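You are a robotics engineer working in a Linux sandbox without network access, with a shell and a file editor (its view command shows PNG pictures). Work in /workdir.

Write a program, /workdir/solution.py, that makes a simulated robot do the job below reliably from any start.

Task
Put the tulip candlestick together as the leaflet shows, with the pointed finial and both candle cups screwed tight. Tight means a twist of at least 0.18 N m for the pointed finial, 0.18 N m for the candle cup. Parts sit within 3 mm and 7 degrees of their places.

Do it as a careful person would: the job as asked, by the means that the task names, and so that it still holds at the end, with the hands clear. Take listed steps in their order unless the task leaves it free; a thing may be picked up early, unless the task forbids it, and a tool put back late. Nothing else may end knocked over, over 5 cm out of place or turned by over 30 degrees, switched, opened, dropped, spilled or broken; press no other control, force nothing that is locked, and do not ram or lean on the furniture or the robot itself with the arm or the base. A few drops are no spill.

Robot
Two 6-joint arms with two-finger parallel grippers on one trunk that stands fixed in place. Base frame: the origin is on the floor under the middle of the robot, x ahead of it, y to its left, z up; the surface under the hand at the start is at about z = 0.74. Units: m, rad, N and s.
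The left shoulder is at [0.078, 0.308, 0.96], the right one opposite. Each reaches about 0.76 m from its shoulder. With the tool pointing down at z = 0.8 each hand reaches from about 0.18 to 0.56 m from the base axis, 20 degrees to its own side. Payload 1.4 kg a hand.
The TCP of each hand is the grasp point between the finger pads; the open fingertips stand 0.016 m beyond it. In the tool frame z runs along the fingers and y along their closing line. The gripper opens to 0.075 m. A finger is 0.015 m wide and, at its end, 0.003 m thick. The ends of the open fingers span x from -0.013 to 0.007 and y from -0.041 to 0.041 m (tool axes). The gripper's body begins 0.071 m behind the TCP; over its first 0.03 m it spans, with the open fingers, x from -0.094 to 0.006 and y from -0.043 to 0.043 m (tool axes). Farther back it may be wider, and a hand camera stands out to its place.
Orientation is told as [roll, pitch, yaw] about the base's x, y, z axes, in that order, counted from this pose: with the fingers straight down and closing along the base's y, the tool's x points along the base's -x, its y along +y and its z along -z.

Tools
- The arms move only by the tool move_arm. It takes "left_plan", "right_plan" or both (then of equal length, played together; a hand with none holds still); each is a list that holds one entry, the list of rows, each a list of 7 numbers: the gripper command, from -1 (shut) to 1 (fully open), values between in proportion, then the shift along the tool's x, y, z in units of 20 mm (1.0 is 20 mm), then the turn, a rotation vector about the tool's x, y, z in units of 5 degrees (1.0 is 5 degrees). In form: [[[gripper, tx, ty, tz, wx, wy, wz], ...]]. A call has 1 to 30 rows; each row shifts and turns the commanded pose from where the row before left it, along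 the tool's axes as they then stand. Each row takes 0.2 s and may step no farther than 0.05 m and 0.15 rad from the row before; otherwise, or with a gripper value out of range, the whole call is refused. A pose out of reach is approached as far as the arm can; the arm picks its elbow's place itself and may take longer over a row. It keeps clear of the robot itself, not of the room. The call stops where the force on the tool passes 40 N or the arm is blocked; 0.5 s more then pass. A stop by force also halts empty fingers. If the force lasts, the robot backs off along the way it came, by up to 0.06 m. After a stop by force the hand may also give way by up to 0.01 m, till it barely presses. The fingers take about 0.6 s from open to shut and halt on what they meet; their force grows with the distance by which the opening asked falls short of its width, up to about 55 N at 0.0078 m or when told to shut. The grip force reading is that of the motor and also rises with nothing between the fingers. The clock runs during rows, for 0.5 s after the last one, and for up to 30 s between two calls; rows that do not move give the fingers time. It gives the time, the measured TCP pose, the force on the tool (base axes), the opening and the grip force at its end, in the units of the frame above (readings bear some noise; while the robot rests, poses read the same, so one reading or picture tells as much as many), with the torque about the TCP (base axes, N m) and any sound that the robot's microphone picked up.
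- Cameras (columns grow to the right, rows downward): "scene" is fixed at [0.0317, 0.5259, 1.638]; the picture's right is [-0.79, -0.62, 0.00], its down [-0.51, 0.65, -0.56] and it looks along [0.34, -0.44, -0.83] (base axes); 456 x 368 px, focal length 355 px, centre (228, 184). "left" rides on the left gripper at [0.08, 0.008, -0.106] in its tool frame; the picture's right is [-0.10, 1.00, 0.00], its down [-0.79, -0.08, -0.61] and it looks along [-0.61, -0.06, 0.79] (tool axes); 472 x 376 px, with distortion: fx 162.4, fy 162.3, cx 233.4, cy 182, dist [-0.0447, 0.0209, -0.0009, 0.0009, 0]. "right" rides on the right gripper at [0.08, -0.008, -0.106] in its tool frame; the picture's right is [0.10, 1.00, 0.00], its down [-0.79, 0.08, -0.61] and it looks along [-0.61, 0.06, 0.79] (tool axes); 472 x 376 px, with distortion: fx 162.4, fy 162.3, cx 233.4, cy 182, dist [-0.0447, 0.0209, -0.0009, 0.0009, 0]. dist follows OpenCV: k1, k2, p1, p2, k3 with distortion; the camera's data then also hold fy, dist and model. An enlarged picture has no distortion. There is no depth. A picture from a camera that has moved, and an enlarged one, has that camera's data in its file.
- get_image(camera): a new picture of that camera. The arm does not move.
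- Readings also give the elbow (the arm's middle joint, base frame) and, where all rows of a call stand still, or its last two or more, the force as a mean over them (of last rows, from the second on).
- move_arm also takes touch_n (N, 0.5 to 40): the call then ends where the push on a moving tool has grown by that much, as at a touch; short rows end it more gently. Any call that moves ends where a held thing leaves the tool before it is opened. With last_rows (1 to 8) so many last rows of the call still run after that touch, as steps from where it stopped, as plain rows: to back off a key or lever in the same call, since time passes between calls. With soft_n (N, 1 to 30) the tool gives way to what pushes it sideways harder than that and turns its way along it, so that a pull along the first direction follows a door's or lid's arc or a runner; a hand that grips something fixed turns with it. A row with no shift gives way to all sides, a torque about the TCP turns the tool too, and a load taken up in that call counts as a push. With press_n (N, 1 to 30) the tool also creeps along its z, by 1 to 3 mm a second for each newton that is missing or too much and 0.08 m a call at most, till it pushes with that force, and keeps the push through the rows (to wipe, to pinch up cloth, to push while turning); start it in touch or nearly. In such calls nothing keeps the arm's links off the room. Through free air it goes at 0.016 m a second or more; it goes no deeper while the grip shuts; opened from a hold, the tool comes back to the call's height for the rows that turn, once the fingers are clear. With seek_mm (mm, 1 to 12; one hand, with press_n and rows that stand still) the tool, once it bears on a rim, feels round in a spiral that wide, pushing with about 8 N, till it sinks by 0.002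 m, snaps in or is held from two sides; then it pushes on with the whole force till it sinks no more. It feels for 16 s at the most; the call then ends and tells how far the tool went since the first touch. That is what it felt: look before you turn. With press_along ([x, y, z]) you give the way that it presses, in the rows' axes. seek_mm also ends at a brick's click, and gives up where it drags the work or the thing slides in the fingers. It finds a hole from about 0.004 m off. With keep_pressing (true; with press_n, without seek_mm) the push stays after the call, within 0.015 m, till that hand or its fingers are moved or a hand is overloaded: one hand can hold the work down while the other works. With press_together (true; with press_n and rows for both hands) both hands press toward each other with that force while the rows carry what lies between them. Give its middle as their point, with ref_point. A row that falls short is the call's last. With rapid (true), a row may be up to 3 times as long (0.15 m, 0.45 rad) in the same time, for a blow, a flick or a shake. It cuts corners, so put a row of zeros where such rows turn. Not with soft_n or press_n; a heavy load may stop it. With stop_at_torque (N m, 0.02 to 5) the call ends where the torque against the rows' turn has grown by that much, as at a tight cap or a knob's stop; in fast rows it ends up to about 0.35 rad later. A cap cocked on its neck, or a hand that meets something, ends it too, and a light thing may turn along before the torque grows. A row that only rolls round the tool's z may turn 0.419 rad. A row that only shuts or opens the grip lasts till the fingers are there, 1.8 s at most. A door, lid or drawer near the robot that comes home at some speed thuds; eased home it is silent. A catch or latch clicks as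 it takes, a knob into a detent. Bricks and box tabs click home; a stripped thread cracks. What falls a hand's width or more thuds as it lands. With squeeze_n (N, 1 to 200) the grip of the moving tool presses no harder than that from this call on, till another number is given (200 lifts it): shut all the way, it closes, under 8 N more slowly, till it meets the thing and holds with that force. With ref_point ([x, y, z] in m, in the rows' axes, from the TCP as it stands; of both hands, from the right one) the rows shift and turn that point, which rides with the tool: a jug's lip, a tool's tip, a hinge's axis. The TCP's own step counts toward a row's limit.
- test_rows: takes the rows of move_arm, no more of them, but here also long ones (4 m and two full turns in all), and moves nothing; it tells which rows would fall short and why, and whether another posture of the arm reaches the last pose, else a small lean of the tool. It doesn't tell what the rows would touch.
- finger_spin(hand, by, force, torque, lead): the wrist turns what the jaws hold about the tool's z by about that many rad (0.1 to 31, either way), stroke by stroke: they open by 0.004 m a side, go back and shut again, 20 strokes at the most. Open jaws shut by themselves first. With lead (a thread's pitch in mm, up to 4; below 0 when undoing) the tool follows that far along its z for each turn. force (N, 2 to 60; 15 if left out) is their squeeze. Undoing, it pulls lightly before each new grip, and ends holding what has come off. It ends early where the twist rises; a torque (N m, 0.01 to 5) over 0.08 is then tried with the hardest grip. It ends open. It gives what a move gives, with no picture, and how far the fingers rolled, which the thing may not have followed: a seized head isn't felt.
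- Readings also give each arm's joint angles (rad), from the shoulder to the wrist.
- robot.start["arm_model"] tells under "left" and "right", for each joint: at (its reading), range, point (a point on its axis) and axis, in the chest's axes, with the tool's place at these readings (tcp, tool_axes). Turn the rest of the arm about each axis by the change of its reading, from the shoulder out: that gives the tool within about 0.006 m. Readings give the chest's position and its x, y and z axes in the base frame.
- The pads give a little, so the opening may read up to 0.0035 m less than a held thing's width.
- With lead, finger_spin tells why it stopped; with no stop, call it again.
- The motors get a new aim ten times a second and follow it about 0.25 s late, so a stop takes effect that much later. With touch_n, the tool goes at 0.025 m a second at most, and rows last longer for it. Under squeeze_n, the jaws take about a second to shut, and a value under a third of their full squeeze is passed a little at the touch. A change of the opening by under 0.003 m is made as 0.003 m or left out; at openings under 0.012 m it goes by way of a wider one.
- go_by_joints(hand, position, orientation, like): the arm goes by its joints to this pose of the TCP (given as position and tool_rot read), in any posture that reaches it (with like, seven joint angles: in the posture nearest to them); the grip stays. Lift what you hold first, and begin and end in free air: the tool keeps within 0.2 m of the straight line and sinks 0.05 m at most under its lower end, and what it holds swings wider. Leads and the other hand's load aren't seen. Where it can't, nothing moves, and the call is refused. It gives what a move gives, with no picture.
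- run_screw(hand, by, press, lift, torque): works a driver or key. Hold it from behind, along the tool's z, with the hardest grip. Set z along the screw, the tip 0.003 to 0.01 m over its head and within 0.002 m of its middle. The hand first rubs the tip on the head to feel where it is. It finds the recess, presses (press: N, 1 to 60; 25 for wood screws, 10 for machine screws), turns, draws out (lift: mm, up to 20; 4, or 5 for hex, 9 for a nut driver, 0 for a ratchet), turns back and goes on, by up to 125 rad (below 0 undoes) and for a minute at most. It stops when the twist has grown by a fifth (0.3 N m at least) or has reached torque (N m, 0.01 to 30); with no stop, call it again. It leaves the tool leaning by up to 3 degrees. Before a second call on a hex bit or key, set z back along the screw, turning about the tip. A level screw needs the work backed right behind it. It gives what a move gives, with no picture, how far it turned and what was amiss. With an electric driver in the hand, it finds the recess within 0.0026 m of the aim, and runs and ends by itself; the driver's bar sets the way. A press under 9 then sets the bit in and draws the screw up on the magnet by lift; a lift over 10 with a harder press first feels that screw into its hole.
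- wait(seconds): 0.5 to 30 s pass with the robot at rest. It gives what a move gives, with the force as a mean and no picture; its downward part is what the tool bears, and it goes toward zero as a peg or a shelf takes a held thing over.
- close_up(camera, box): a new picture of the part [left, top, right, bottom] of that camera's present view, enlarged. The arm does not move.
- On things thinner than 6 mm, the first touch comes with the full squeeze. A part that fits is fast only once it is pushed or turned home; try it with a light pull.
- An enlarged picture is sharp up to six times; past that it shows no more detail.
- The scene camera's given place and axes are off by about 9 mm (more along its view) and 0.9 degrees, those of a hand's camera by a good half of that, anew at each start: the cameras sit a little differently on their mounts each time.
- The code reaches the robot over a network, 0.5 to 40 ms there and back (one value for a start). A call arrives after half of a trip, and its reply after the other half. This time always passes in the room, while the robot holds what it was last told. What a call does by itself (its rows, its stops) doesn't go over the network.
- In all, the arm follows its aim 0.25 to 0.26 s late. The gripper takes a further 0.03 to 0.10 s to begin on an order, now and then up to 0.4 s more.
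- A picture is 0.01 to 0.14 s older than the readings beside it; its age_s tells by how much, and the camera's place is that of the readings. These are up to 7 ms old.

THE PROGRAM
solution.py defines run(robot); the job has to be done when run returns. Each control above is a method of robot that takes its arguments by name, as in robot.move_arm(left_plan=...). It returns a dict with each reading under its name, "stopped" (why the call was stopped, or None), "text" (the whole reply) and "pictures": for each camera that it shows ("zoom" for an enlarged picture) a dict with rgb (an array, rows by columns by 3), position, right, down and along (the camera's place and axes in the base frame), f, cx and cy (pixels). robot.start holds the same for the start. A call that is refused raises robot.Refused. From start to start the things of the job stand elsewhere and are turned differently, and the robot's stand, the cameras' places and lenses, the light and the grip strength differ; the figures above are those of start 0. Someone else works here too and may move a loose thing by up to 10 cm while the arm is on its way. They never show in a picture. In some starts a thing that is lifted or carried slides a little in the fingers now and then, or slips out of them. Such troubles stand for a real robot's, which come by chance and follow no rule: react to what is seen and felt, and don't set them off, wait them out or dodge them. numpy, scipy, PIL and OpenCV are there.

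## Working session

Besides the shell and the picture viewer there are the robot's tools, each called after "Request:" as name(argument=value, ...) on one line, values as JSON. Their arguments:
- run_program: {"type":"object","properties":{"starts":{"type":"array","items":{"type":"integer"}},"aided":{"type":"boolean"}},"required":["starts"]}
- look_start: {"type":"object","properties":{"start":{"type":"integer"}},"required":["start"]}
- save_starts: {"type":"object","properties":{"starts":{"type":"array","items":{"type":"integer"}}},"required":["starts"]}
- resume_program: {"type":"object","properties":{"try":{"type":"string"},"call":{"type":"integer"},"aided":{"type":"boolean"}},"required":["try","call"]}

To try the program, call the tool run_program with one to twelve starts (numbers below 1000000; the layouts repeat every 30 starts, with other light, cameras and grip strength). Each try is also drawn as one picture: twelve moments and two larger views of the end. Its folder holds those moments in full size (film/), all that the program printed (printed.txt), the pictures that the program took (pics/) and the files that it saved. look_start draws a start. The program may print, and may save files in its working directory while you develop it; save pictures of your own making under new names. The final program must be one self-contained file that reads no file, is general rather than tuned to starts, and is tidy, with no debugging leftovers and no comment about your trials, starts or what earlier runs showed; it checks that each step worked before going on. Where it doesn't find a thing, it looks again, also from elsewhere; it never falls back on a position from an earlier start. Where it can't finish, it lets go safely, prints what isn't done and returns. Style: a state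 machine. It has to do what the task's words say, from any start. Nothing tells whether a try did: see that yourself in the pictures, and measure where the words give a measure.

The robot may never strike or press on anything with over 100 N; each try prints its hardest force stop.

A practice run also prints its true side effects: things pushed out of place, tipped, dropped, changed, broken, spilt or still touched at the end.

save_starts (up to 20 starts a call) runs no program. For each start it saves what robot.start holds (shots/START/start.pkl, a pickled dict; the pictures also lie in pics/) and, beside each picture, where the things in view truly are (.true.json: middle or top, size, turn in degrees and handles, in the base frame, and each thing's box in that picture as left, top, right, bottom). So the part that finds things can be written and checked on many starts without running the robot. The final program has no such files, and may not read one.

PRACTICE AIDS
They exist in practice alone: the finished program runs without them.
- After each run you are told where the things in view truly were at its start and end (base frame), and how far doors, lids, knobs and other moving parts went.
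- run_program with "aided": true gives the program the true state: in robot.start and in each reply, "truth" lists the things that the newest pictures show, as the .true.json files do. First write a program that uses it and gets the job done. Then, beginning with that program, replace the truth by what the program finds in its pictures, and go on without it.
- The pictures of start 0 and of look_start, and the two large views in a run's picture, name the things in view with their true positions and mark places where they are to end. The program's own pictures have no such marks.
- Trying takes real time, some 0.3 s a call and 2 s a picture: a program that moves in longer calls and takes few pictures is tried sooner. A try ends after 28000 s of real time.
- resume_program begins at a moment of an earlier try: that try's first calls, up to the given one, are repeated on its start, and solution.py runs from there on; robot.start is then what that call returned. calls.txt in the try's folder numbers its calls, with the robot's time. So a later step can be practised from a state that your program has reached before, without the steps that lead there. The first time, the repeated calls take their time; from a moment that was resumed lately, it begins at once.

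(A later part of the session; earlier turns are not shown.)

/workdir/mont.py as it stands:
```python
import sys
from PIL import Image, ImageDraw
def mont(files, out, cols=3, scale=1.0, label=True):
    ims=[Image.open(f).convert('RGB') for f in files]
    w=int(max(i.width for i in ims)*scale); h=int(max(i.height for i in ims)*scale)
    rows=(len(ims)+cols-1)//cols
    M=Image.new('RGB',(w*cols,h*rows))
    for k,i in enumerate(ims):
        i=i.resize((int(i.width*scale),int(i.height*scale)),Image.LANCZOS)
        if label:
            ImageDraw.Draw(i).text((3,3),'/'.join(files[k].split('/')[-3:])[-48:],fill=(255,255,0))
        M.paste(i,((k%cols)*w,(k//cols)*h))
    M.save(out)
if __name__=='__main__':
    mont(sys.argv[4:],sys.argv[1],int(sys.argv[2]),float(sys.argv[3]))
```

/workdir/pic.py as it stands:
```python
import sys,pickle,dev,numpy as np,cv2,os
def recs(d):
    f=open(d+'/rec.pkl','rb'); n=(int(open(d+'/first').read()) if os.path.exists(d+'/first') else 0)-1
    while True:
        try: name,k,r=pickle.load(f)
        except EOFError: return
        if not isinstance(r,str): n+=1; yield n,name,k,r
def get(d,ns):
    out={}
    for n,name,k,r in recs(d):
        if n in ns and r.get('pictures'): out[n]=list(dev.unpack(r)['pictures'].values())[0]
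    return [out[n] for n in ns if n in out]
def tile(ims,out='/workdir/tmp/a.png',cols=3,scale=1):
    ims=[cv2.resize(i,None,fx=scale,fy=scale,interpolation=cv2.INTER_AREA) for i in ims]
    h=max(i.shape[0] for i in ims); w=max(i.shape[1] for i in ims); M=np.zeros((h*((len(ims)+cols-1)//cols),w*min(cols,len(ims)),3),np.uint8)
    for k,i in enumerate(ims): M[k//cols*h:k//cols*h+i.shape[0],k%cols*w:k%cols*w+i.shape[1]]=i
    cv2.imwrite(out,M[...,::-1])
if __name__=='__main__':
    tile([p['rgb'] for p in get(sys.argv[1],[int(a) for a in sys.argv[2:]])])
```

Request:
resume_program(try="020_start17", call=583, aided=true)

```text
start 17: the program crashed; ended at 558 s after 0 calls; force stops 0; side effects: none; picture: runs/021_start17/film.png
truly, at the start (base frame, m): candlestick foot middle [0.487, 0.001, 0.8], turned -74.0 degrees; red glass ball middle [0.358, 0.424, 0.767], turned -103.0 degrees; brass collar middle [0.34, 0.347, 0.758], turned -103.0 degrees; candlestick arm middle [0.43, 0.226, 0.764], turned -13.0 degrees; drip dish middle [0.543, 0.381, 0.754], turned -103.0 degrees; short candle middle [0.393, -0.252, 0.778], turned -92.0 degrees; tulip shade middle [0.498, -0.256, 0.792], turned -92.0 degrees; drip dish middle [0.553, 0.293, 0.754], turned -103.0 degrees; short candle middle [0.389, -0.364, 0.778], turned -92.0 degrees; tulip shade middle [0.494, -0.368, 0.792], turned -92.0 degrees; pointed finial middle [0.423, 0.328, 0.768], turned -103.0 degrees; candle cup middle [0.303, -0.249, 0.766], turned -92.0 degrees; candle cup middle [0.299, -0.361, 0.766], turned -92.0 degrees; right candlestick tray middle [0.411, -0.309, 0.747], turned -92.0 degrees; left candlestick tray middle [0.45, 0.312, 0.747], turned -103.0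 degrees
truly, at the end (base frame, m): candlestick foot middle [0.349, -0.002, 0.8], turned -81.0 degrees; red glass ball middle [0.35, -0.002, 0.789], turned -175.0 degrees; brass collar middle [0.35, -0.002, 0.822], turned -159.0 degrees; candlestick arm middle [0.35, -0.002, 0.852], turned -83.0 degrees; drip dish middle [0.361, -0.087, 0.856], turned -165.0 degrees; short candle middle [0.393, -0.252, 0.778], turned -92.0 degrees; tulip shade middle [0.498, -0.256, 0.792], turned -92.0 degrees; drip dish middle [0.338, 0.082, 0.856], turned -142.0 degrees; short candle middle [0.389, -0.364, 0.778], turned -92.0 degrees; tulip shade middle [0.494, -0.368, 0.792], turned -92.0 degrees; pointed finial middle [0.349, -0.002, 0.87], turned -172.0 degrees; candle cup middle [0.303, -0.249, 0.766], turned -92.0 degrees; candle cup middle [0.299, -0.361, 0.766], turned -92.0 degrees; left candlestick tray middle [0.45, 0.312, 0.747], turned -103.0 degrees; right candlestick tray middle [0.411, -0.309, 0.747], turned -92.0 degrees
Traceback (most recent call last):
  File "solution.py", line 3, in run
    def run(robot): dev.live(robot)
                    ~~~~~~~~^^^^^^^
  File "/workdir/dev.py", line 110, in live
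    go(robot,None if 'arm_model' in robot.start else open('/workdir/resume.txt').read().strip())
    ~~^^^^^^^^^^^^^^^^^^^^^^^^^^^^^^^^^^^^^^^^^^^^^^^^^^^^^^^^^^^^^^^^^^^^^^^^^^^^^^^^^^^^^^^^^^
  File "/workdir/dev.py", line 104, in go
    S.robot=Tap(robot,None,save); S.job=Job(S.robot); first=None
                                        ~~~^^^^^^^^^
  File "/workdir/main.py", line 1001, in __init__
    self.arms = [Arm(robot, side) for side in ('left', 'right')]
                 ~~~^^^^^^^^^^^^^
  File "/workdir/main.py", line 652, in __init__
    self.mount = self.given_mount = inv(self.command) @ self.camera_of(robot.start['pictures'][side])
                                                                       ~~~~~~~~~~~~~~~~~~~~~~~^^^^^^
KeyError: 'left'
```

```bash
cd /workdir; sed -i "s/None if 'arm_model' in robot.start else/None if len(robot.start.get('pictures',{}))==3 and robot.start.get('t',9)<1 else/" dev.py; grep -n "robot.start.get" dev.py
```

```text
110:    go(robot,None if len(robot.start.get('pictures',{}))==3 and robot.start.get('t',9)<1 else open('/workdir/resume.txt').read().strip())
```

Request:
resume_program(try="020_start17", call=583, aided=true)

```text
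start 17: the program ran to its end; ended at 881 s after 260 calls; force stops 0; side effects: none; picture: runs/022_start17/film.png
truly, at the start (base frame, m): candlestick foot middle [0.487, 0.001, 0.8], turned -74.0 degrees; red glass ball middle [0.358, 0.424, 0.767], turned -103.0 degrees; brass collar middle [0.34, 0.347, 0.758], turned -103.0 degrees; candlestick arm middle [0.43, 0.226, 0.764], turned -13.0 degrees; drip dish middle [0.543, 0.381, 0.754], turned -103.0 degrees; short candle middle [0.393, -0.252, 0.778], turned -92.0 degrees; tulip shade middle [0.498, -0.256, 0.792], turned -92.0 degrees; drip dish middle [0.553, 0.293, 0.754], turned -103.0 degrees; short candle middle [0.389, -0.364, 0.778], turned -92.0 degrees; tulip shade middle [0.494, -0.368, 0.792], turned -92.0 degrees; pointed finial middle [0.423, 0.328, 0.768], turned -103.0 degrees; candle cup middle [0.303, -0.249, 0.766], turned -92.0 degrees; candle cup middle [0.299, -0.361, 0.766], turned -92.0 degrees; right candlestick tray middle [0.411, -0.309, 0.747], turned -92.0 degrees; left candlestick tray middle [0.45, 0.312, 0.747], turned -103.0 degrees
truly, at the end (base frame, m): candlestick foot middle [0.347, -0.003, 0.8], turned -85.0 degrees; red glass ball middle [0.348, -0.003, 0.789], turned -178.0 degrees; brass collar middle [0.347, -0.003, 0.822], turned -163.0 degrees; candlestick arm middle [0.347, -0.003, 0.852], turned -87.0 degrees; drip dish middle [0.353, -0.088, 0.856], turned -169.0 degrees; short candle middle [0.393, -0.252, 0.778], turned -92.0 degrees; tulip shade middle [0.498, -0.256, 0.792], turned -92.0 degrees; drip dish middle [0.342, 0.081, 0.856], turned -146.0 degrees; short candle middle [0.389, -0.364, 0.778], turned -92.0 degrees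; tulip shade middle [0.494, -0.368, 0.792], turned -92.0 degrees; pointed finial middle [0.347, -0.003, 0.87], turned -175.0 degrees; candle cup middle [0.352, -0.088, 0.876], turned -87.0 degrees; candle cup middle [0.342, 0.082, 0.876], turned -39.0 degrees; right candlestick tray middle [0.411, -0.309, 0.747], turned -92.0 degrees; left candlestick tray middle [0.45, 0.312, 0.747], turned -103.0 degrees; candlestick leaflet middle [0.799, -0.172, 0.873], turned -76.0 degrees
Setback in screw: the candle cup is not where it was
[843 881s] END real 788
```

```bash
cd /workdir; cut -c1-190 runs/022_start17/log.txt
```

```text
[583 0s] == fetch candle cup real 0
[586 561s]   exam candle cup [ 301.3 -360.6  744.1] sup 0.72 score 0.77 n 455 err[ 2.4  0.5 -1.9]
[592 568s]    creep True 1.6 -0.1 1.6 | 0.8 -0.3 0.3 | 0.6 -0.2 0.6 | -0.2 -0.1 0.6 | 0.3 -0.0 -0.3
[594 568s]   exam candle cup [ 300.9 -360.5  744.7] sup 0.68 score 0.73 n 444 err[ 1.9  0.6 -1.3]
[596 571s]    creep True -0.6 0.5 -0.9 | 0.5 0.6 -0.2
[598 571s]   exam candle cup [ 301.  -360.5  744.8] sup 0.68 score 0.73 n 439 err[ 1.9  0.6 -1.2]
[598 571s]    settle r [0.1 1.1 0.5] 0.4
[599 573s] took candle cup gap 29.7 miss [-0.2  0.4 -0.7] pitch 12 load [0.3 0.3 8.7]
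[600 574s] == place candle cup real 19
[601 577s] watch left [-174.5  196.6  105.7] q [ 23. -49. 147.  34.  70. -14.]
[606 581s]   meas [-0.3  1.8 38.8] lean0.4 sup 0.54/0.47 dp [ 0.2  0.  -0.2] w [-2.5  0.1  1. ] true[-1.6  1.6 38.5] tilt1 foot[349.  -2.]y-81.0
[608 584s]    creep True -0.5 -1.2 -7.3 | 0.0 -0.2 -4.4
[612 584s]   meas [-1.1 -0.7 15.6] lean1.5 sup 0.53/0.46 dp [-0.4 -0.7  0. ] w [-2.  -0.7  1.5] true[-2.6 -0.4 15.5] tilt2 foot[349.  -2.]y-81.0
[612 584s]    creep True 
[613 586s]    creep True 0.5 0.7 -3.7
[618 587s]   meas [0.7 0.6 4.3] lean0.3 sup 0.52/0.46 dp [-0.2  0.2 -0.1] w [-2.  -0.6  1.5] true[ 0.4 -0.4  4.5] tilt0 foot[349.  -2.]y-81.0
[620 590s] == check candle cup real 55
[624 590s]   meas [0.8 0.7 4.3] lean0.3 sup 0.52/0.47 dp [ 1.7  0.3 -1.6] w [-1.  -1.2  1.5] true[ 0.4 -0.4  4.5] tilt0 foot[349.  -2.]y-81.0
[624 590s] == screw candle cup real 58
[625 594s] watch right [-184.  -252.4  128.6] q [ 54. -26. 134.  25.  90.   3.]
[632 605s]    creep True -3.8 0.8 -0.8 | 2.2 -1.8 1.9 | 1.0 -1.2 1.7 | 1.0 -0.5 1.3 | -1.1 -0.6 -1.8 | -0.0 0.4 1.0
[636 605s]   meas [ 0.3 -0.1  4.7] lean1.0 sup 0.50/0.51 dp [-1.7  3.  -1.2] w [-2.2 -0.3 -1.1] true[ 0.4 -0.4  4.5] tilt0 foot[349.  -2.]y-81.0
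[638 608s]    settle l [-0.2 -0.3 -1.7] 0.4
   stroke 4.1 [-0.2 -0.2 -0. ] 0.0304
[646 622s]    settle l [0.5 0.4 0.8] 0.4
   stroke 3.5 [-0.1 -0.   0.1] 0.0297
[652 633s]    settle l [-0.3 -0.4  0.1] 0.3
   stroke 3.0 [0.1 0.1 0.1] 0.0301
[660 643s]   meas [0.4 0.4 2.8] lean0.4 sup 0.54/0.49 dp [0.8 0.4 0.3] w [-1.9 -0.1 -0.7] true[-0.6 -0.4  2.5] tilt0 foot[349.  -2.]y-81.0
[660 643s]    settle l [-0.8 -0.1 -0.1] 0.4
   stroke 2.2 [-0.2 -0.2  0.1] 0.0304
[664 652s]    settle l [-1.   0.5  0.2] 0.5
   stroke 1.7 [-0.1 -0.1  0.1] 0.0297
[668 662s]    settle l [-0.1  0.6  1. ] 0.5
   stroke 1.1 [-0.2 -0.1  0. ] 0.0297
[676 671s]   meas [0.5 0.5 1.1] lean0.3 sup 0.54/0.49 dp [ 0.4  0.7 -0. ] w [-2.3 -0.1 -0.7] true[-0.6  0.6  1.5] tilt0 foot[349.  -1.]y-81.0
[676 671s]    settle l [0.5 0.4 0.8] 0.5
   stroke 0.6 [-0.2 -0.2  0. ] 0.0304
[680 681s]    settle l [-0.  -0.2  1.3] 0.5
[682 687s] TEXT stopped in row 15 (left hand): the held thing left the tool; the commanded pose is now the measured one
   stroke 0 [0.  0.1 0.1] 0.0
[688 696s]    settle l [0.4 0.  0. ] 0.0
   stroke 0 [0.1 0.2 0.2] 0.0297
[696 704s]   meas [ 0.1 -0.   0.8] lean0.9 sup 0.52/0.51 dp [1.3 1.3 0.8] w [-2.2  0.1 -0.4] true[-0.1  0.5  0.5] tilt0 foot[348.  -1.]y-82.0
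[697 706s]    settle l [ 0.8  0.1 -1. ] 0.2
   stroke 0.2 [0.  0.1 0.2] 0.0297
[702 715s]    settle l [-0.2  0.3  0.5] 0.5
   tighten [-0.1  0.2  0.5]
[710 719s]   meas [0.7 0.8 0.4] lean0.3 sup 0.53/0.50 dp [ 0.8 -0.6  0.1] w [-1.8 -1.1 -0.9] true[-0.1  0.5  0.5] tilt0 foot[348.   0.]y-82.0
[710 719s] == step_done candle cup real 356
[710 719s] == next_step candle cup real 356
[710 719s] == fetch candle cup real 356
[713 723s]   exam candle cup [ 304.  -248.6  744.3] sup 0.71 score 0.76 n 452 err[ 1.1  0.3 -1.7]
[718 728s]    creep True 1.6 0.0 1.3 | 0.7 0.6 -0.3 | 1.1 0.4 -0.4 | 0.4 0.5 1.1
[720 728s]   exam candle cup [ 303.6 -248.2  744.7] sup 0.69 score 0.74 n 444 err[ 0.7  0.7 -1.3]
[724 733s]    creep True 0.6 -0.2 1.6 | 0.4 -0.2 0.5 | 0.6 -0.1 0.7 | 0.1 -0.1 0.0
[726 733s]   exam candle cup [ 303.7 -248.4  744.7] sup 0.68 score 0.73 n 440 err[ 0.7  0.5 -1.3]
[726 733s]    settle r [-0.   0.1 -0.1] 0.1
[727 736s] took candle cup gap 29.7 miss [-0.1  0.2  0. ] pitch 12 load [ 0.1 -0.1  8. ]
[728 737s] == place candle cup real 388
[729 740s] watch left [-153.6  209.4  104.7] q [ 55. -14. 131.  11.  92.   3.]
[734 743s]   meas [-1.6  0.8 38.2] lean0.9 sup 0.52/0.47 dp [-0.6 -0.4  0.6] w [-1.1 -1.3 -1.7] true[-1.9  1.5 38.5] tilt1 foot[348.   0.]y-82.0
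[740 750s]    creep True 1.6 0.9 2.7 | 0.2 -0.0 0.5 | 0.9 0.8 1.4 | -0.0 -0.2 0.6 | -0.2 0.3 0.3 | -0.2 0.4 0.3
[744 750s]   meas [-1.8  1.7 20.1] lean0.4 sup 0.54/0.46 dp [-0.2  0.5 -0.5] w [ 0.2 -1.9 -2.4] true[-1.9  2.5 20.5] tilt0 foot[348.   0.]y-82.0
[753 760s]    creep True 0.3 1.0 1.1 | 0.5 0.1 0.9 | 0.9 0.5 2.8 | 0.6 0.7 2.2 | 0.3 -0.2 0.9 | 0.8 0.4 1.6 | -0.1 -0.3 0.4
[757 760s]   meas [-0.4  0.3 19.5] lean0.5 sup 0.54/0.46 dp [-0.1  0.2 -0.2] w [ 0.2 -2.1 -2.4] true[ 0.1  0.5 19.5] tilt0 foot[348.   0.]y-82.0
[758 762s]    creep True -0.6 -0.3 -0.3
[761 766s]    creep True 0.4 0.0 0.4 | -0.2 0.1 1.5 | 0.0 -0.3 0.2
[766 767s]   meas [-0.3 -0.   4.4] lean0.5 sup 0.52/0.46 dp [-0.5  0.3 -0. ] w [-0.4 -2.  -2.7] true[0.1 0.5 4.5] tilt0 foot[348.   0.]y-82.0
[768 770s] == check candle cup real 468
[772 770s]   meas [-0.4  0.1  4.5] lean0.4 sup 0.54/0.46 dp [-0.5  0.7 -1.4] w [-0.5 -1.5 -2.6] true[0.1 0.5 4.5] tilt0 foot[348.   0.]y-82.0
[772 770s] == screw candle cup real 470
[773 772s] watch left [-170.9  226.5  119.5] q [ 55. -20. 134.  14.  92.   4.]
[780 782s]    creep True 1.9 1.9 3.7 | 0.8 0.7 1.4 | 0.7 0.9 1.8 | -0.0 0.3 0.8 | -0.8 -0.2 -0.2 | -0.3 -0.4 -2.1
[784 782s]   meas [ 1.6 -1.7  3.5] lean0.5 sup 0.52/0.42 dp [-1.1 -0.7 -0.1] w [-3.  -0.2 -1.3] true[0.1 0.5 4.5] tilt0 foot[348.   0.]y-82.0
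[785 784s]    settle r [ 0.3 -0.2 -1.4] 0.3
   stroke 3.0 [-0.1 -0.   0. ] 0.0301
[791 796s]    settle r [ 0.5  0.3 -1. ] 0.2
   stroke 2.4 [-0.3  0.1  0.1] 0.0297
[796 806s]    settle r [-0.4 -0.4 -0.4] 0.3
   stroke 1.8 [-0.2 -0.1  0.1] 0.0297
[804 816s]   meas [ 1.2 -1.4  1.9] lean0.3 sup 0.49/0.42 dp [ 0.7 -0.5 -0.5] w [-3.6  0.8 -1.8] true[0.1 0.5 2.5] tilt0 foot[348.   0.]y-82.0
[805 818s]    settle r [-1.   0.2  0.1] 0.3
   stroke 1.4 [-0.  -0.1  0.1] 0.0301
[809 827s]    settle r [-0.3 -0.2  0.1] 0.3
   stroke 0.8 [-0.2  0.1  0. ] 0.0304
[813 836s]    settle r [-0.1  0.2  0.1] 0.4
   stroke 0.2 [-0.1 -0.1  0. ] 0.0304
[821 846s]   meas [ 1.  -1.1  0.4] lean0.4 sup 0.51/0.42 dp [ 0.4 -1.5 -0.4] w [-4.   0.2 -2. ] true[-0.9  0.5  1.5] tilt0 foot[348.  -1.]y-82.0
[821 846s]    settle r [ 0.5 -1.2  0.4] 0.3
   stroke 0 [-0.3  0.4  0.1] 0.0294
[825 856s]    settle r [0.2 0.2 1.2] 0.2
[827 859s] TEXT stopped in row 9 (right hand): the held thing left the tool; the commanded pose is now the measured one
   stroke 0 [-0.   0.   0.1] 0.0
[834 870s]    settle r [-0.1  0.1  2.2] 0.5
[836 874s] TEXT stopped in row 8 (right hand): the held thing left the tool; the commanded pose is now the measured one
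   stroke 0 [-0. -0.  0.] 0.0
[843 881s]   meas [2.6 3.4 0.9] lean1.7 sup 0.17/0.47 dp [-0.3 -0.7  0.6] w [-2.4 -1.5 -2.1] true[ 0.6 -0.1  0.5] tilt0 foot[347.  -3.]y-85.0
Setback in screw: the candle cup is not where it was
[843 881s] END real 788
```

```bash
cd /workdir; cat > mv.py <<'P'
import pic,numpy as np,sys
np.set_printoptions(precision=3,suppress=True,linewidth=200)
d,lo,hi=sys.argv[1],int(sys.argv[2]),int(sys.argv[3])
for n,name,k,r in pic.recs(d):
    if n>hi: break
    if lo<=n and name=='move_arm':
        s='left' if 'left_plan' in k else 'right'
        rows=np.array(k[s+'_plan'][0]); o={a:b for a,b in k.items() if 'plan' not in a}
        print(n,s[0],len(rows),f'g{rows[-1,0]:.1f} wz{rows[:,6].sum()*5:.0f}',r['t'],(np.array(r[s+'_position'])*1e3).round(1),f"yaw{np.degrees(r[s+'_tool_rot'][2]):.0f}",'F',r[s+'_wrist_force'],'M',r[s+'_moment'],r[s+'_finger_gap'],r[s+'_grasp_force'],o,(r['stopped'] or '')[:50],r.get('sound') or '')
P
python3 mv.py runs/022_start17 660 706; python3 mv.py runs/022_start17 810 840; python3 mont.py tmp/a.png 2 0.5 runs/022_start17/ov/0{636,710,784,843}_meas.jpg
```

```text
661 l 1 g-1.0 wz0 644.8 [338.9  78.5 896.5] yaw67 F [2.1, -1.9, 0.1] M [0.04, 0.1, -0.03] 0.0304 24.2 {'squeeze_n': 28}  
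662 l 17 g-1.0 wz204 648.8 [336.1  79.7 895.6] yaw-136 F [-0.6, -0.5, 0.5] M [-0.22, -0.23, 0.05] 0.0304 24.3 {'rapid': True}  
663 l 1 g0.3 wz0 649.7 [336.3  79.4 895.6] yaw-136 F [1.0, -0.1, -0.4] M [0.08, 0.05, 0.02] 0.0504 0.0 {'squeeze_n': 200}  
664 l 11 g0.3 wz-204 652.4 [338.1  78.8 896.6] yaw66 F [1.8, -0.3, -0.8] M [0.04, 0.04, -0.04] 0.0504 0.1 {'rapid': True}  
665 l 1 g-1.0 wz0 654.1 [339.   78.2 896.6] yaw66 F [1.6, -0.7, 0.6] M [-0.03, -0.02, -0.01] 0.0301 25.2 {'squeeze_n': 28}  
666 l 17 g-1.0 wz204 658.1 [335.7  79.7 895.6] yaw-136 F [0.7, -0.8, 1.5] M [-0.15, -0.11, 0.06] 0.0297 25.8 {'rapid': True}  
667 l 1 g0.3 wz0 659.0 [336.8  78.  895.5] yaw-136 F [0.6, -1.3, -0.1] M [0.02, 0.0, 0.06] 0.0508 0.0 {'squeeze_n': 200}  
668 l 11 g0.3 wz-204 661.7 [339.   78.9 896.9] yaw66 F [2.1, -1.6, -0.6] M [0.03, 0.02, -0.01] 0.0508 0.0 {'rapid': True}  
669 l 1 g-1.0 wz0 663.4 [339.1  78.8 897. ] yaw66 F [0.4, -0.7, 0.1] M [0.07, 0.09, -0.04] 0.0301 24.7 {'squeeze_n': 28}  
670 l 17 g-1.0 wz204 667.4 [335.2  79.2 895.9] yaw-136 F [0.9, 0.7, 0.3] M [-0.23, -0.1, 0.04] 0.0297 24.4 {'rapid': True}  
671 l 1 g0.3 wz0 668.3 [336.5  78.3 895.8] yaw-136 F [1.2, -1.0, -1.0] M [0.0, 0.02, 0.06] 0.0508 0.0 {'squeeze_n': 200}  
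672 l 11 g0.3 wz-204 671.0 [339.6  79.1 896.4] yaw66 F [-0.6, -0.1, 0.3] M [0.02, -0.01, 0.0] 0.0508 0.0 {'rapid': True}  
677 l 1 g-1.0 wz0 673.2 [339.3  79.2 895.5] yaw66 F [1.5, -1.0, -0.3] M [0.09, 0.21, 0.0] 0.0304 24.7 {'squeeze_n': 28}  
678 l 17 g-1.0 wz204 677.1 [335.2  79.6 894.4] yaw-136 F [-0.1, 0.4, 0.5] M [-0.23, -0.16, 0.01] 0.0304 24.2 {'rapid': True}  
679 l 1 g0.3 wz0 678.0 [335.6  79.1 894.6] yaw-136 F [0.5, -0.4, -0.7] M [-0.02, 0.04, 0.02] 0.0504 0.1 {'squeeze_n': 200}  
680 l 11 g0.3 wz-204 680.7 [339.   78.3 896. ] yaw66 F [0.1, 0.7, 0.3] M [0.06, 0.02, 0.0] 0.0504 0.0 {'rapid': True}  
681 l 1 g-1.0 wz0 682.3 [339.2  78.3 896. ] yaw66 F [0.1, -1.1, 0.4] M [0.02, 0.04, 0.01] 0.0301 25.6 {'squeeze_n': 28}  
682 l 17 g-1.0 wz204 686.8 [324.8  59.  893.3] yaw-107 F [-0.1, 0.0, -0.2] M [-0.03, 0.0, -0.01] 0.0 40.2 {'rapid': True} stopped in row 15 (left hand): the held thing left 
683 l 4 g-1.0 wz34 688.2 [325.   63.5 894.3] yaw-141 F [-1.2, -5.4, 1.0] M [0.0, 0.1, 0.05] 0.0 39.8 {'rapid': True}  
684 l 1 g0.3 wz0 689.3 [337.5  46.7 897. ] yaw-143 F [-1.5, -6.4, 0.1] M [-0.03, 0.05, 0.09] 0.05 0.0 {'squeeze_n': 200}  
685 l 11 g0.3 wz-204 692.1 [344.5  80.2 896.4] yaw63 F [2.2, -2.1, -1.0] M [0.0, 0.08, 0.01] 0.05 0.1 {'rapid': True}  
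686 l 3 g0.3 wz-3 693.2 [340.7  81.4 893.5] yaw67 F [1.0, -0.9, 1.0] M [0.0, 0.0, -0.04] 0.05 0.0 {}  
687 l 3 g0.3 wz0 694.3 [340.1  80.2 894.4] yaw67 F [0.8, -1.1, 0.1] M [0.02, -0.01, 0.0] 0.05 0.0 {}  
688 l 3 g0.3 wz0 695.5 [339.4  78.5 894.2] yaw67 F [0.3, -0.2, -0.2] M [0.0, -0.01, 0.01] 0.05 0.1 {}  
689 l 1 g-1.0 wz0 697.0 [339.2  78.4 894.5] yaw67 F [0.9, -0.7, 0.0] M [0.07, 0.17, 0.01] 0.0301 23.5 {'squeeze_n': 28}  
690 l 17 g-1.0 wz204 700.9 [336.6  81.  893.9] yaw-136 F [1.8, -2.4, 1.1] M [0.07, 0.2, 0.18] 0.0297 24.7 {'rapid': True}  
691 l 1 g0.3 wz0 701.8 [335.6  80.5 892.7] yaw-137 F [1.5, -1.8, -0.1] M [0.04, 0.02, 0.04] 0.0508 0.0 {'squeeze_n': 200}  
692 l 11 g0.3 wz-204 704.5 [338.9  77.4 894.4] yaw66 F [1.8, -1.8, 0.3] M [-0.01, 0.02, -0.07] 0.0508 0.1 {'rapid': True}  
697 l 3 g0.3 wz-0 706.3 [341.1  80.  894. ] yaw67 F [0.8, -0.9, -1.2] M [0.0, -0.04, 0.0] 0.0508 0.1 {}  
698 l 1 g-1.0 wz0 707.8 [340.3  79.8 894.3] yaw67 F [2.3, -1.1, -0.1] M [0.06, 0.11, -0.01] 0.0301 24.7 {'squeeze_n': 28}  
699 l 17 g-1.0 wz204 711.8 [342.6  87.  895.1] yaw-135 F [2.7, -0.6, -1.0] M [0.01, 0.08, 0.25] 0.0297 25.2 {'rapid': True}  
700 l 1 g0.3 wz0 712.7 [338.4  83.9 894.4] yaw-136 F [0.8, -1.5, -0.2] M [0.0, -0.03, 0.01] 0.0508 0.2 {'squeeze_n': 200}  
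701 l 3 g0.3 wz-30 713.8 [332.9  81.  895.5] yaw-108 F [-1.9, 1.5, 0.3] M [-0.06, -0.02, -0.04] 0.0508 0.1 {'rapid': True}  
702 l 3 g0.3 wz-0 714.9 [333.9  80.7 893.6] yaw-107 F [-1.5, 1.1, 0.6] M [0.0, 0.0, 0.0] 0.0508 0.1 {}  
703 l 1 g-1.0 wz0 716.3 [335.5  80.1 893.7] yaw-107 F [0.3, 0.4, 0.0] M [0.03, 0.02, 0.02] 0.0294 35.4 {'squeeze_n': 40}  
704 l 1 g-1.0 wz6 717.0 [334.9  79.3 893.6] yaw-110 F [-0.3, -0.9, 1.5] M [-0.05, 0.16, 0.53] 0.0294 35.2 {'rapid': True}  
705 l 1 g0.3 wz0 718.0 [336.6  78.6 894. ] yaw-112 F [0.3, -0.2, -0.1] M [-0.01, 0.01, 0.04] 0.0504 0.0 {'squeeze_n': 200}  
706 l 2 g0.3 wz9 718.9 [332.   84.7 915. ] yaw-121 F [-0.4, 0.4, -1.2] M [-0.05, -0.02, 0.03] 0.0504 0.0 {}  
810 r 1 g-1.0 wz0 828.3 [356.  -90.  892.2] yaw134 F [0.7, 0.3, -0.4] M [-0.06, 0.02, -0.09] 0.0304 25.6 {'squeeze_n': 28}  
811 r 17 g-1.0 wz204 832.4 [359.9 -91.  893.4] yaw-69 F [0.4, -0.5, 1.7] M [-0.17, 0.08, 0.04] 0.0304 24.8 {'rapid': True}  
812 r 1 g0.3 wz0 833.3 [358.5 -87.6 894.1] yaw-69 F [1.2, 0.1, -0.1] M [-0.01, 0.03, 0.04] 0.0504 0.1 {'squeeze_n': 200}  
813 r 11 g0.3 wz-204 836.0 [356.3 -90.4 891.6] yaw134 F [0.1, 1.7, 0.1] M [-0.02, 0.0, -0.03] 0.0504 0.1 {'rapid': True}  
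814 r 1 g-1.0 wz0 837.5 [355.8 -90.2 891.1] yaw134 F [0.8, 0.8, 0.2] M [-0.01, 0.0, -0.06] 0.0304 24.0 {'squeeze_n': 28}  
815 r 17 g-1.0 wz204 842.0 [359.7 -90.9 892.4] yaw-69 F [2.3, -0.7, 0.0] M [-0.08, -0.06, 0.01] 0.0304 25.0 {'rapid': True}  
816 r 1 g0.3 wz0 843.3 [358.3 -88.4 893.2] yaw-69 F [0.6, 0.9, 0.2] M [-0.04, 0.01, 0.01] 0.0504 0.1 {'squeeze_n': 200}  
817 r 11 g0.3 wz-204 846.0 [356.4 -91.6 891.3] yaw134 F [1.1, 0.4, 0.0] M [-0.03, 0.0, -0.05] 0.0504 0.1 {'rapid': True}  
822 r 1 g-1.0 wz0 848.2 [355.7 -90.2 891.5] yaw134 F [0.7, 0.5, -1.1] M [-0.04, 0.03, -0.04] 0.0297 25.0 {'squeeze_n': 28}  
823 r 17 g-1.0 wz204 852.1 [360.  -91.5 892.5] yaw-69 F [5.0, 1.4, 1.9] M [-0.28, 0.4, 0.06] 0.0294 24.8 {'rapid': True}  
824 r 1 g0.3 wz0 853.0 [357.6 -87.8 892.5] yaw-69 F [1.0, 1.5, -0.8] M [-0.07, 0.02, -0.02] 0.0504 0.0 {'squeeze_n': 200}  
825 r 11 g0.3 wz-204 855.7 [356.1 -90.8 891.4] yaw134 F [2.1, 1.7, -0.7] M [0.01, 0.04, 0.02] 0.0504 0.1 {'rapid': True}  
826 r 1 g-1.0 wz0 857.2 [355.7 -90.6 891.3] yaw134 F [0.6, 1.2, 0.4] M [-0.02, 0.06, -0.04] 0.0301 25.6 {'squeeze_n': 28}  
827 r 17 g-1.0 wz204 859.4 [371.6 -79.8 897.8] yaw36 F [3.1, -0.1, -0.9] M [-0.02, -0.02, 0.03] 0.0119 1.9 {'rapid': True} stopped in row 9 (right hand): the held thing left 
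828 r 10 g-1.0 wz106 862.0 [374.7 -82.6 896.1] yaw-70 F [5.8, 2.4, 0.7] M [-0.04, 0.01, 0.05] 0.0 0.1 {'rapid': True}  
829 r 1 g0.3 wz0 863.1 [391.9 -76.2 900.8] yaw-71 F [6.0, 1.7, 0.4] M [0.03, -0.04, 0.07] 0.0497 0.1 {'squeeze_n': 200}  
830 r 11 g0.3 wz-204 865.9 [352.3 -91.1 890.1] yaw134 F [2.0, 1.1, -0.3] M [0.0, 0.02, -0.02] 0.05 0.0 {'rapid': True}  
831 r 3 g0.3 wz-0 867.0 [353.4 -90.9 890.3] yaw135 F [1.3, 0.9, 0.5] M [0.01, 0.01, -0.02] 0.05 0.1 {}  
832 r 3 g0.3 wz0 868.1 [354.  -91.7 890.7] yaw134 F [0.0, 0.4, 0.1] M [0.0, 0.01, 0.02] 0.05 0.1 {}  
833 r 3 g0.3 wz0 869.2 [354.5 -92.2 890.8] yaw134 F [-1.1, -0.7, -0.6] M [0.0, 0.0, -0.01] 0.05 0.1 {}  
834 r 3 g0.3 wz0 870.3 [355.9 -90.9 892.3] yaw134 F [-0.6, -1.0, 0.2] M [0.0, -0.03, 0.01] 0.05 0.0 {}  
835 r 1 g-1.0 wz0 871.8 [352.8 -92.9 892.7] yaw134 F [-1.7, -1.0, 1.5] M [-0.05, 0.05, 0.04] 0.0301 25.6 {'squeeze_n': 28}  
836 r 17 g-1.0 wz204 874.4 [364.2 -76.5 896.9] yaw51 F [0.0, 1.4, -1.5] M [0.0, -0.06, -0.01] 0.0 40.5 {'rapid': True} stopped in row 8 (right hand): the held thing left 
837 r 11 g-1.0 wz121 877.1 [370.5 -81.5 892.8] yaw-69 F [3.2, 1.5, -0.2] M [-0.04, -0.01, 0.01] 0.0 40.0 {'rapid': True}  
838 r 1 g0.3 wz0 878.2 [392.  -72.8 896.5] yaw-70 F [5.0, 3.3, -2.6] M [0.04, -0.1, 0.0] 0.0497 0.0 {'squeeze_n': 200}  
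839 r 11 g0.3 wz-204 881.1 [356.3 -91.  889.4] yaw134 F [2.5, 2.7, 0.3] M [0.01, 0.04, -0.03] 0.05 0.1 {'rapid': True}  
```

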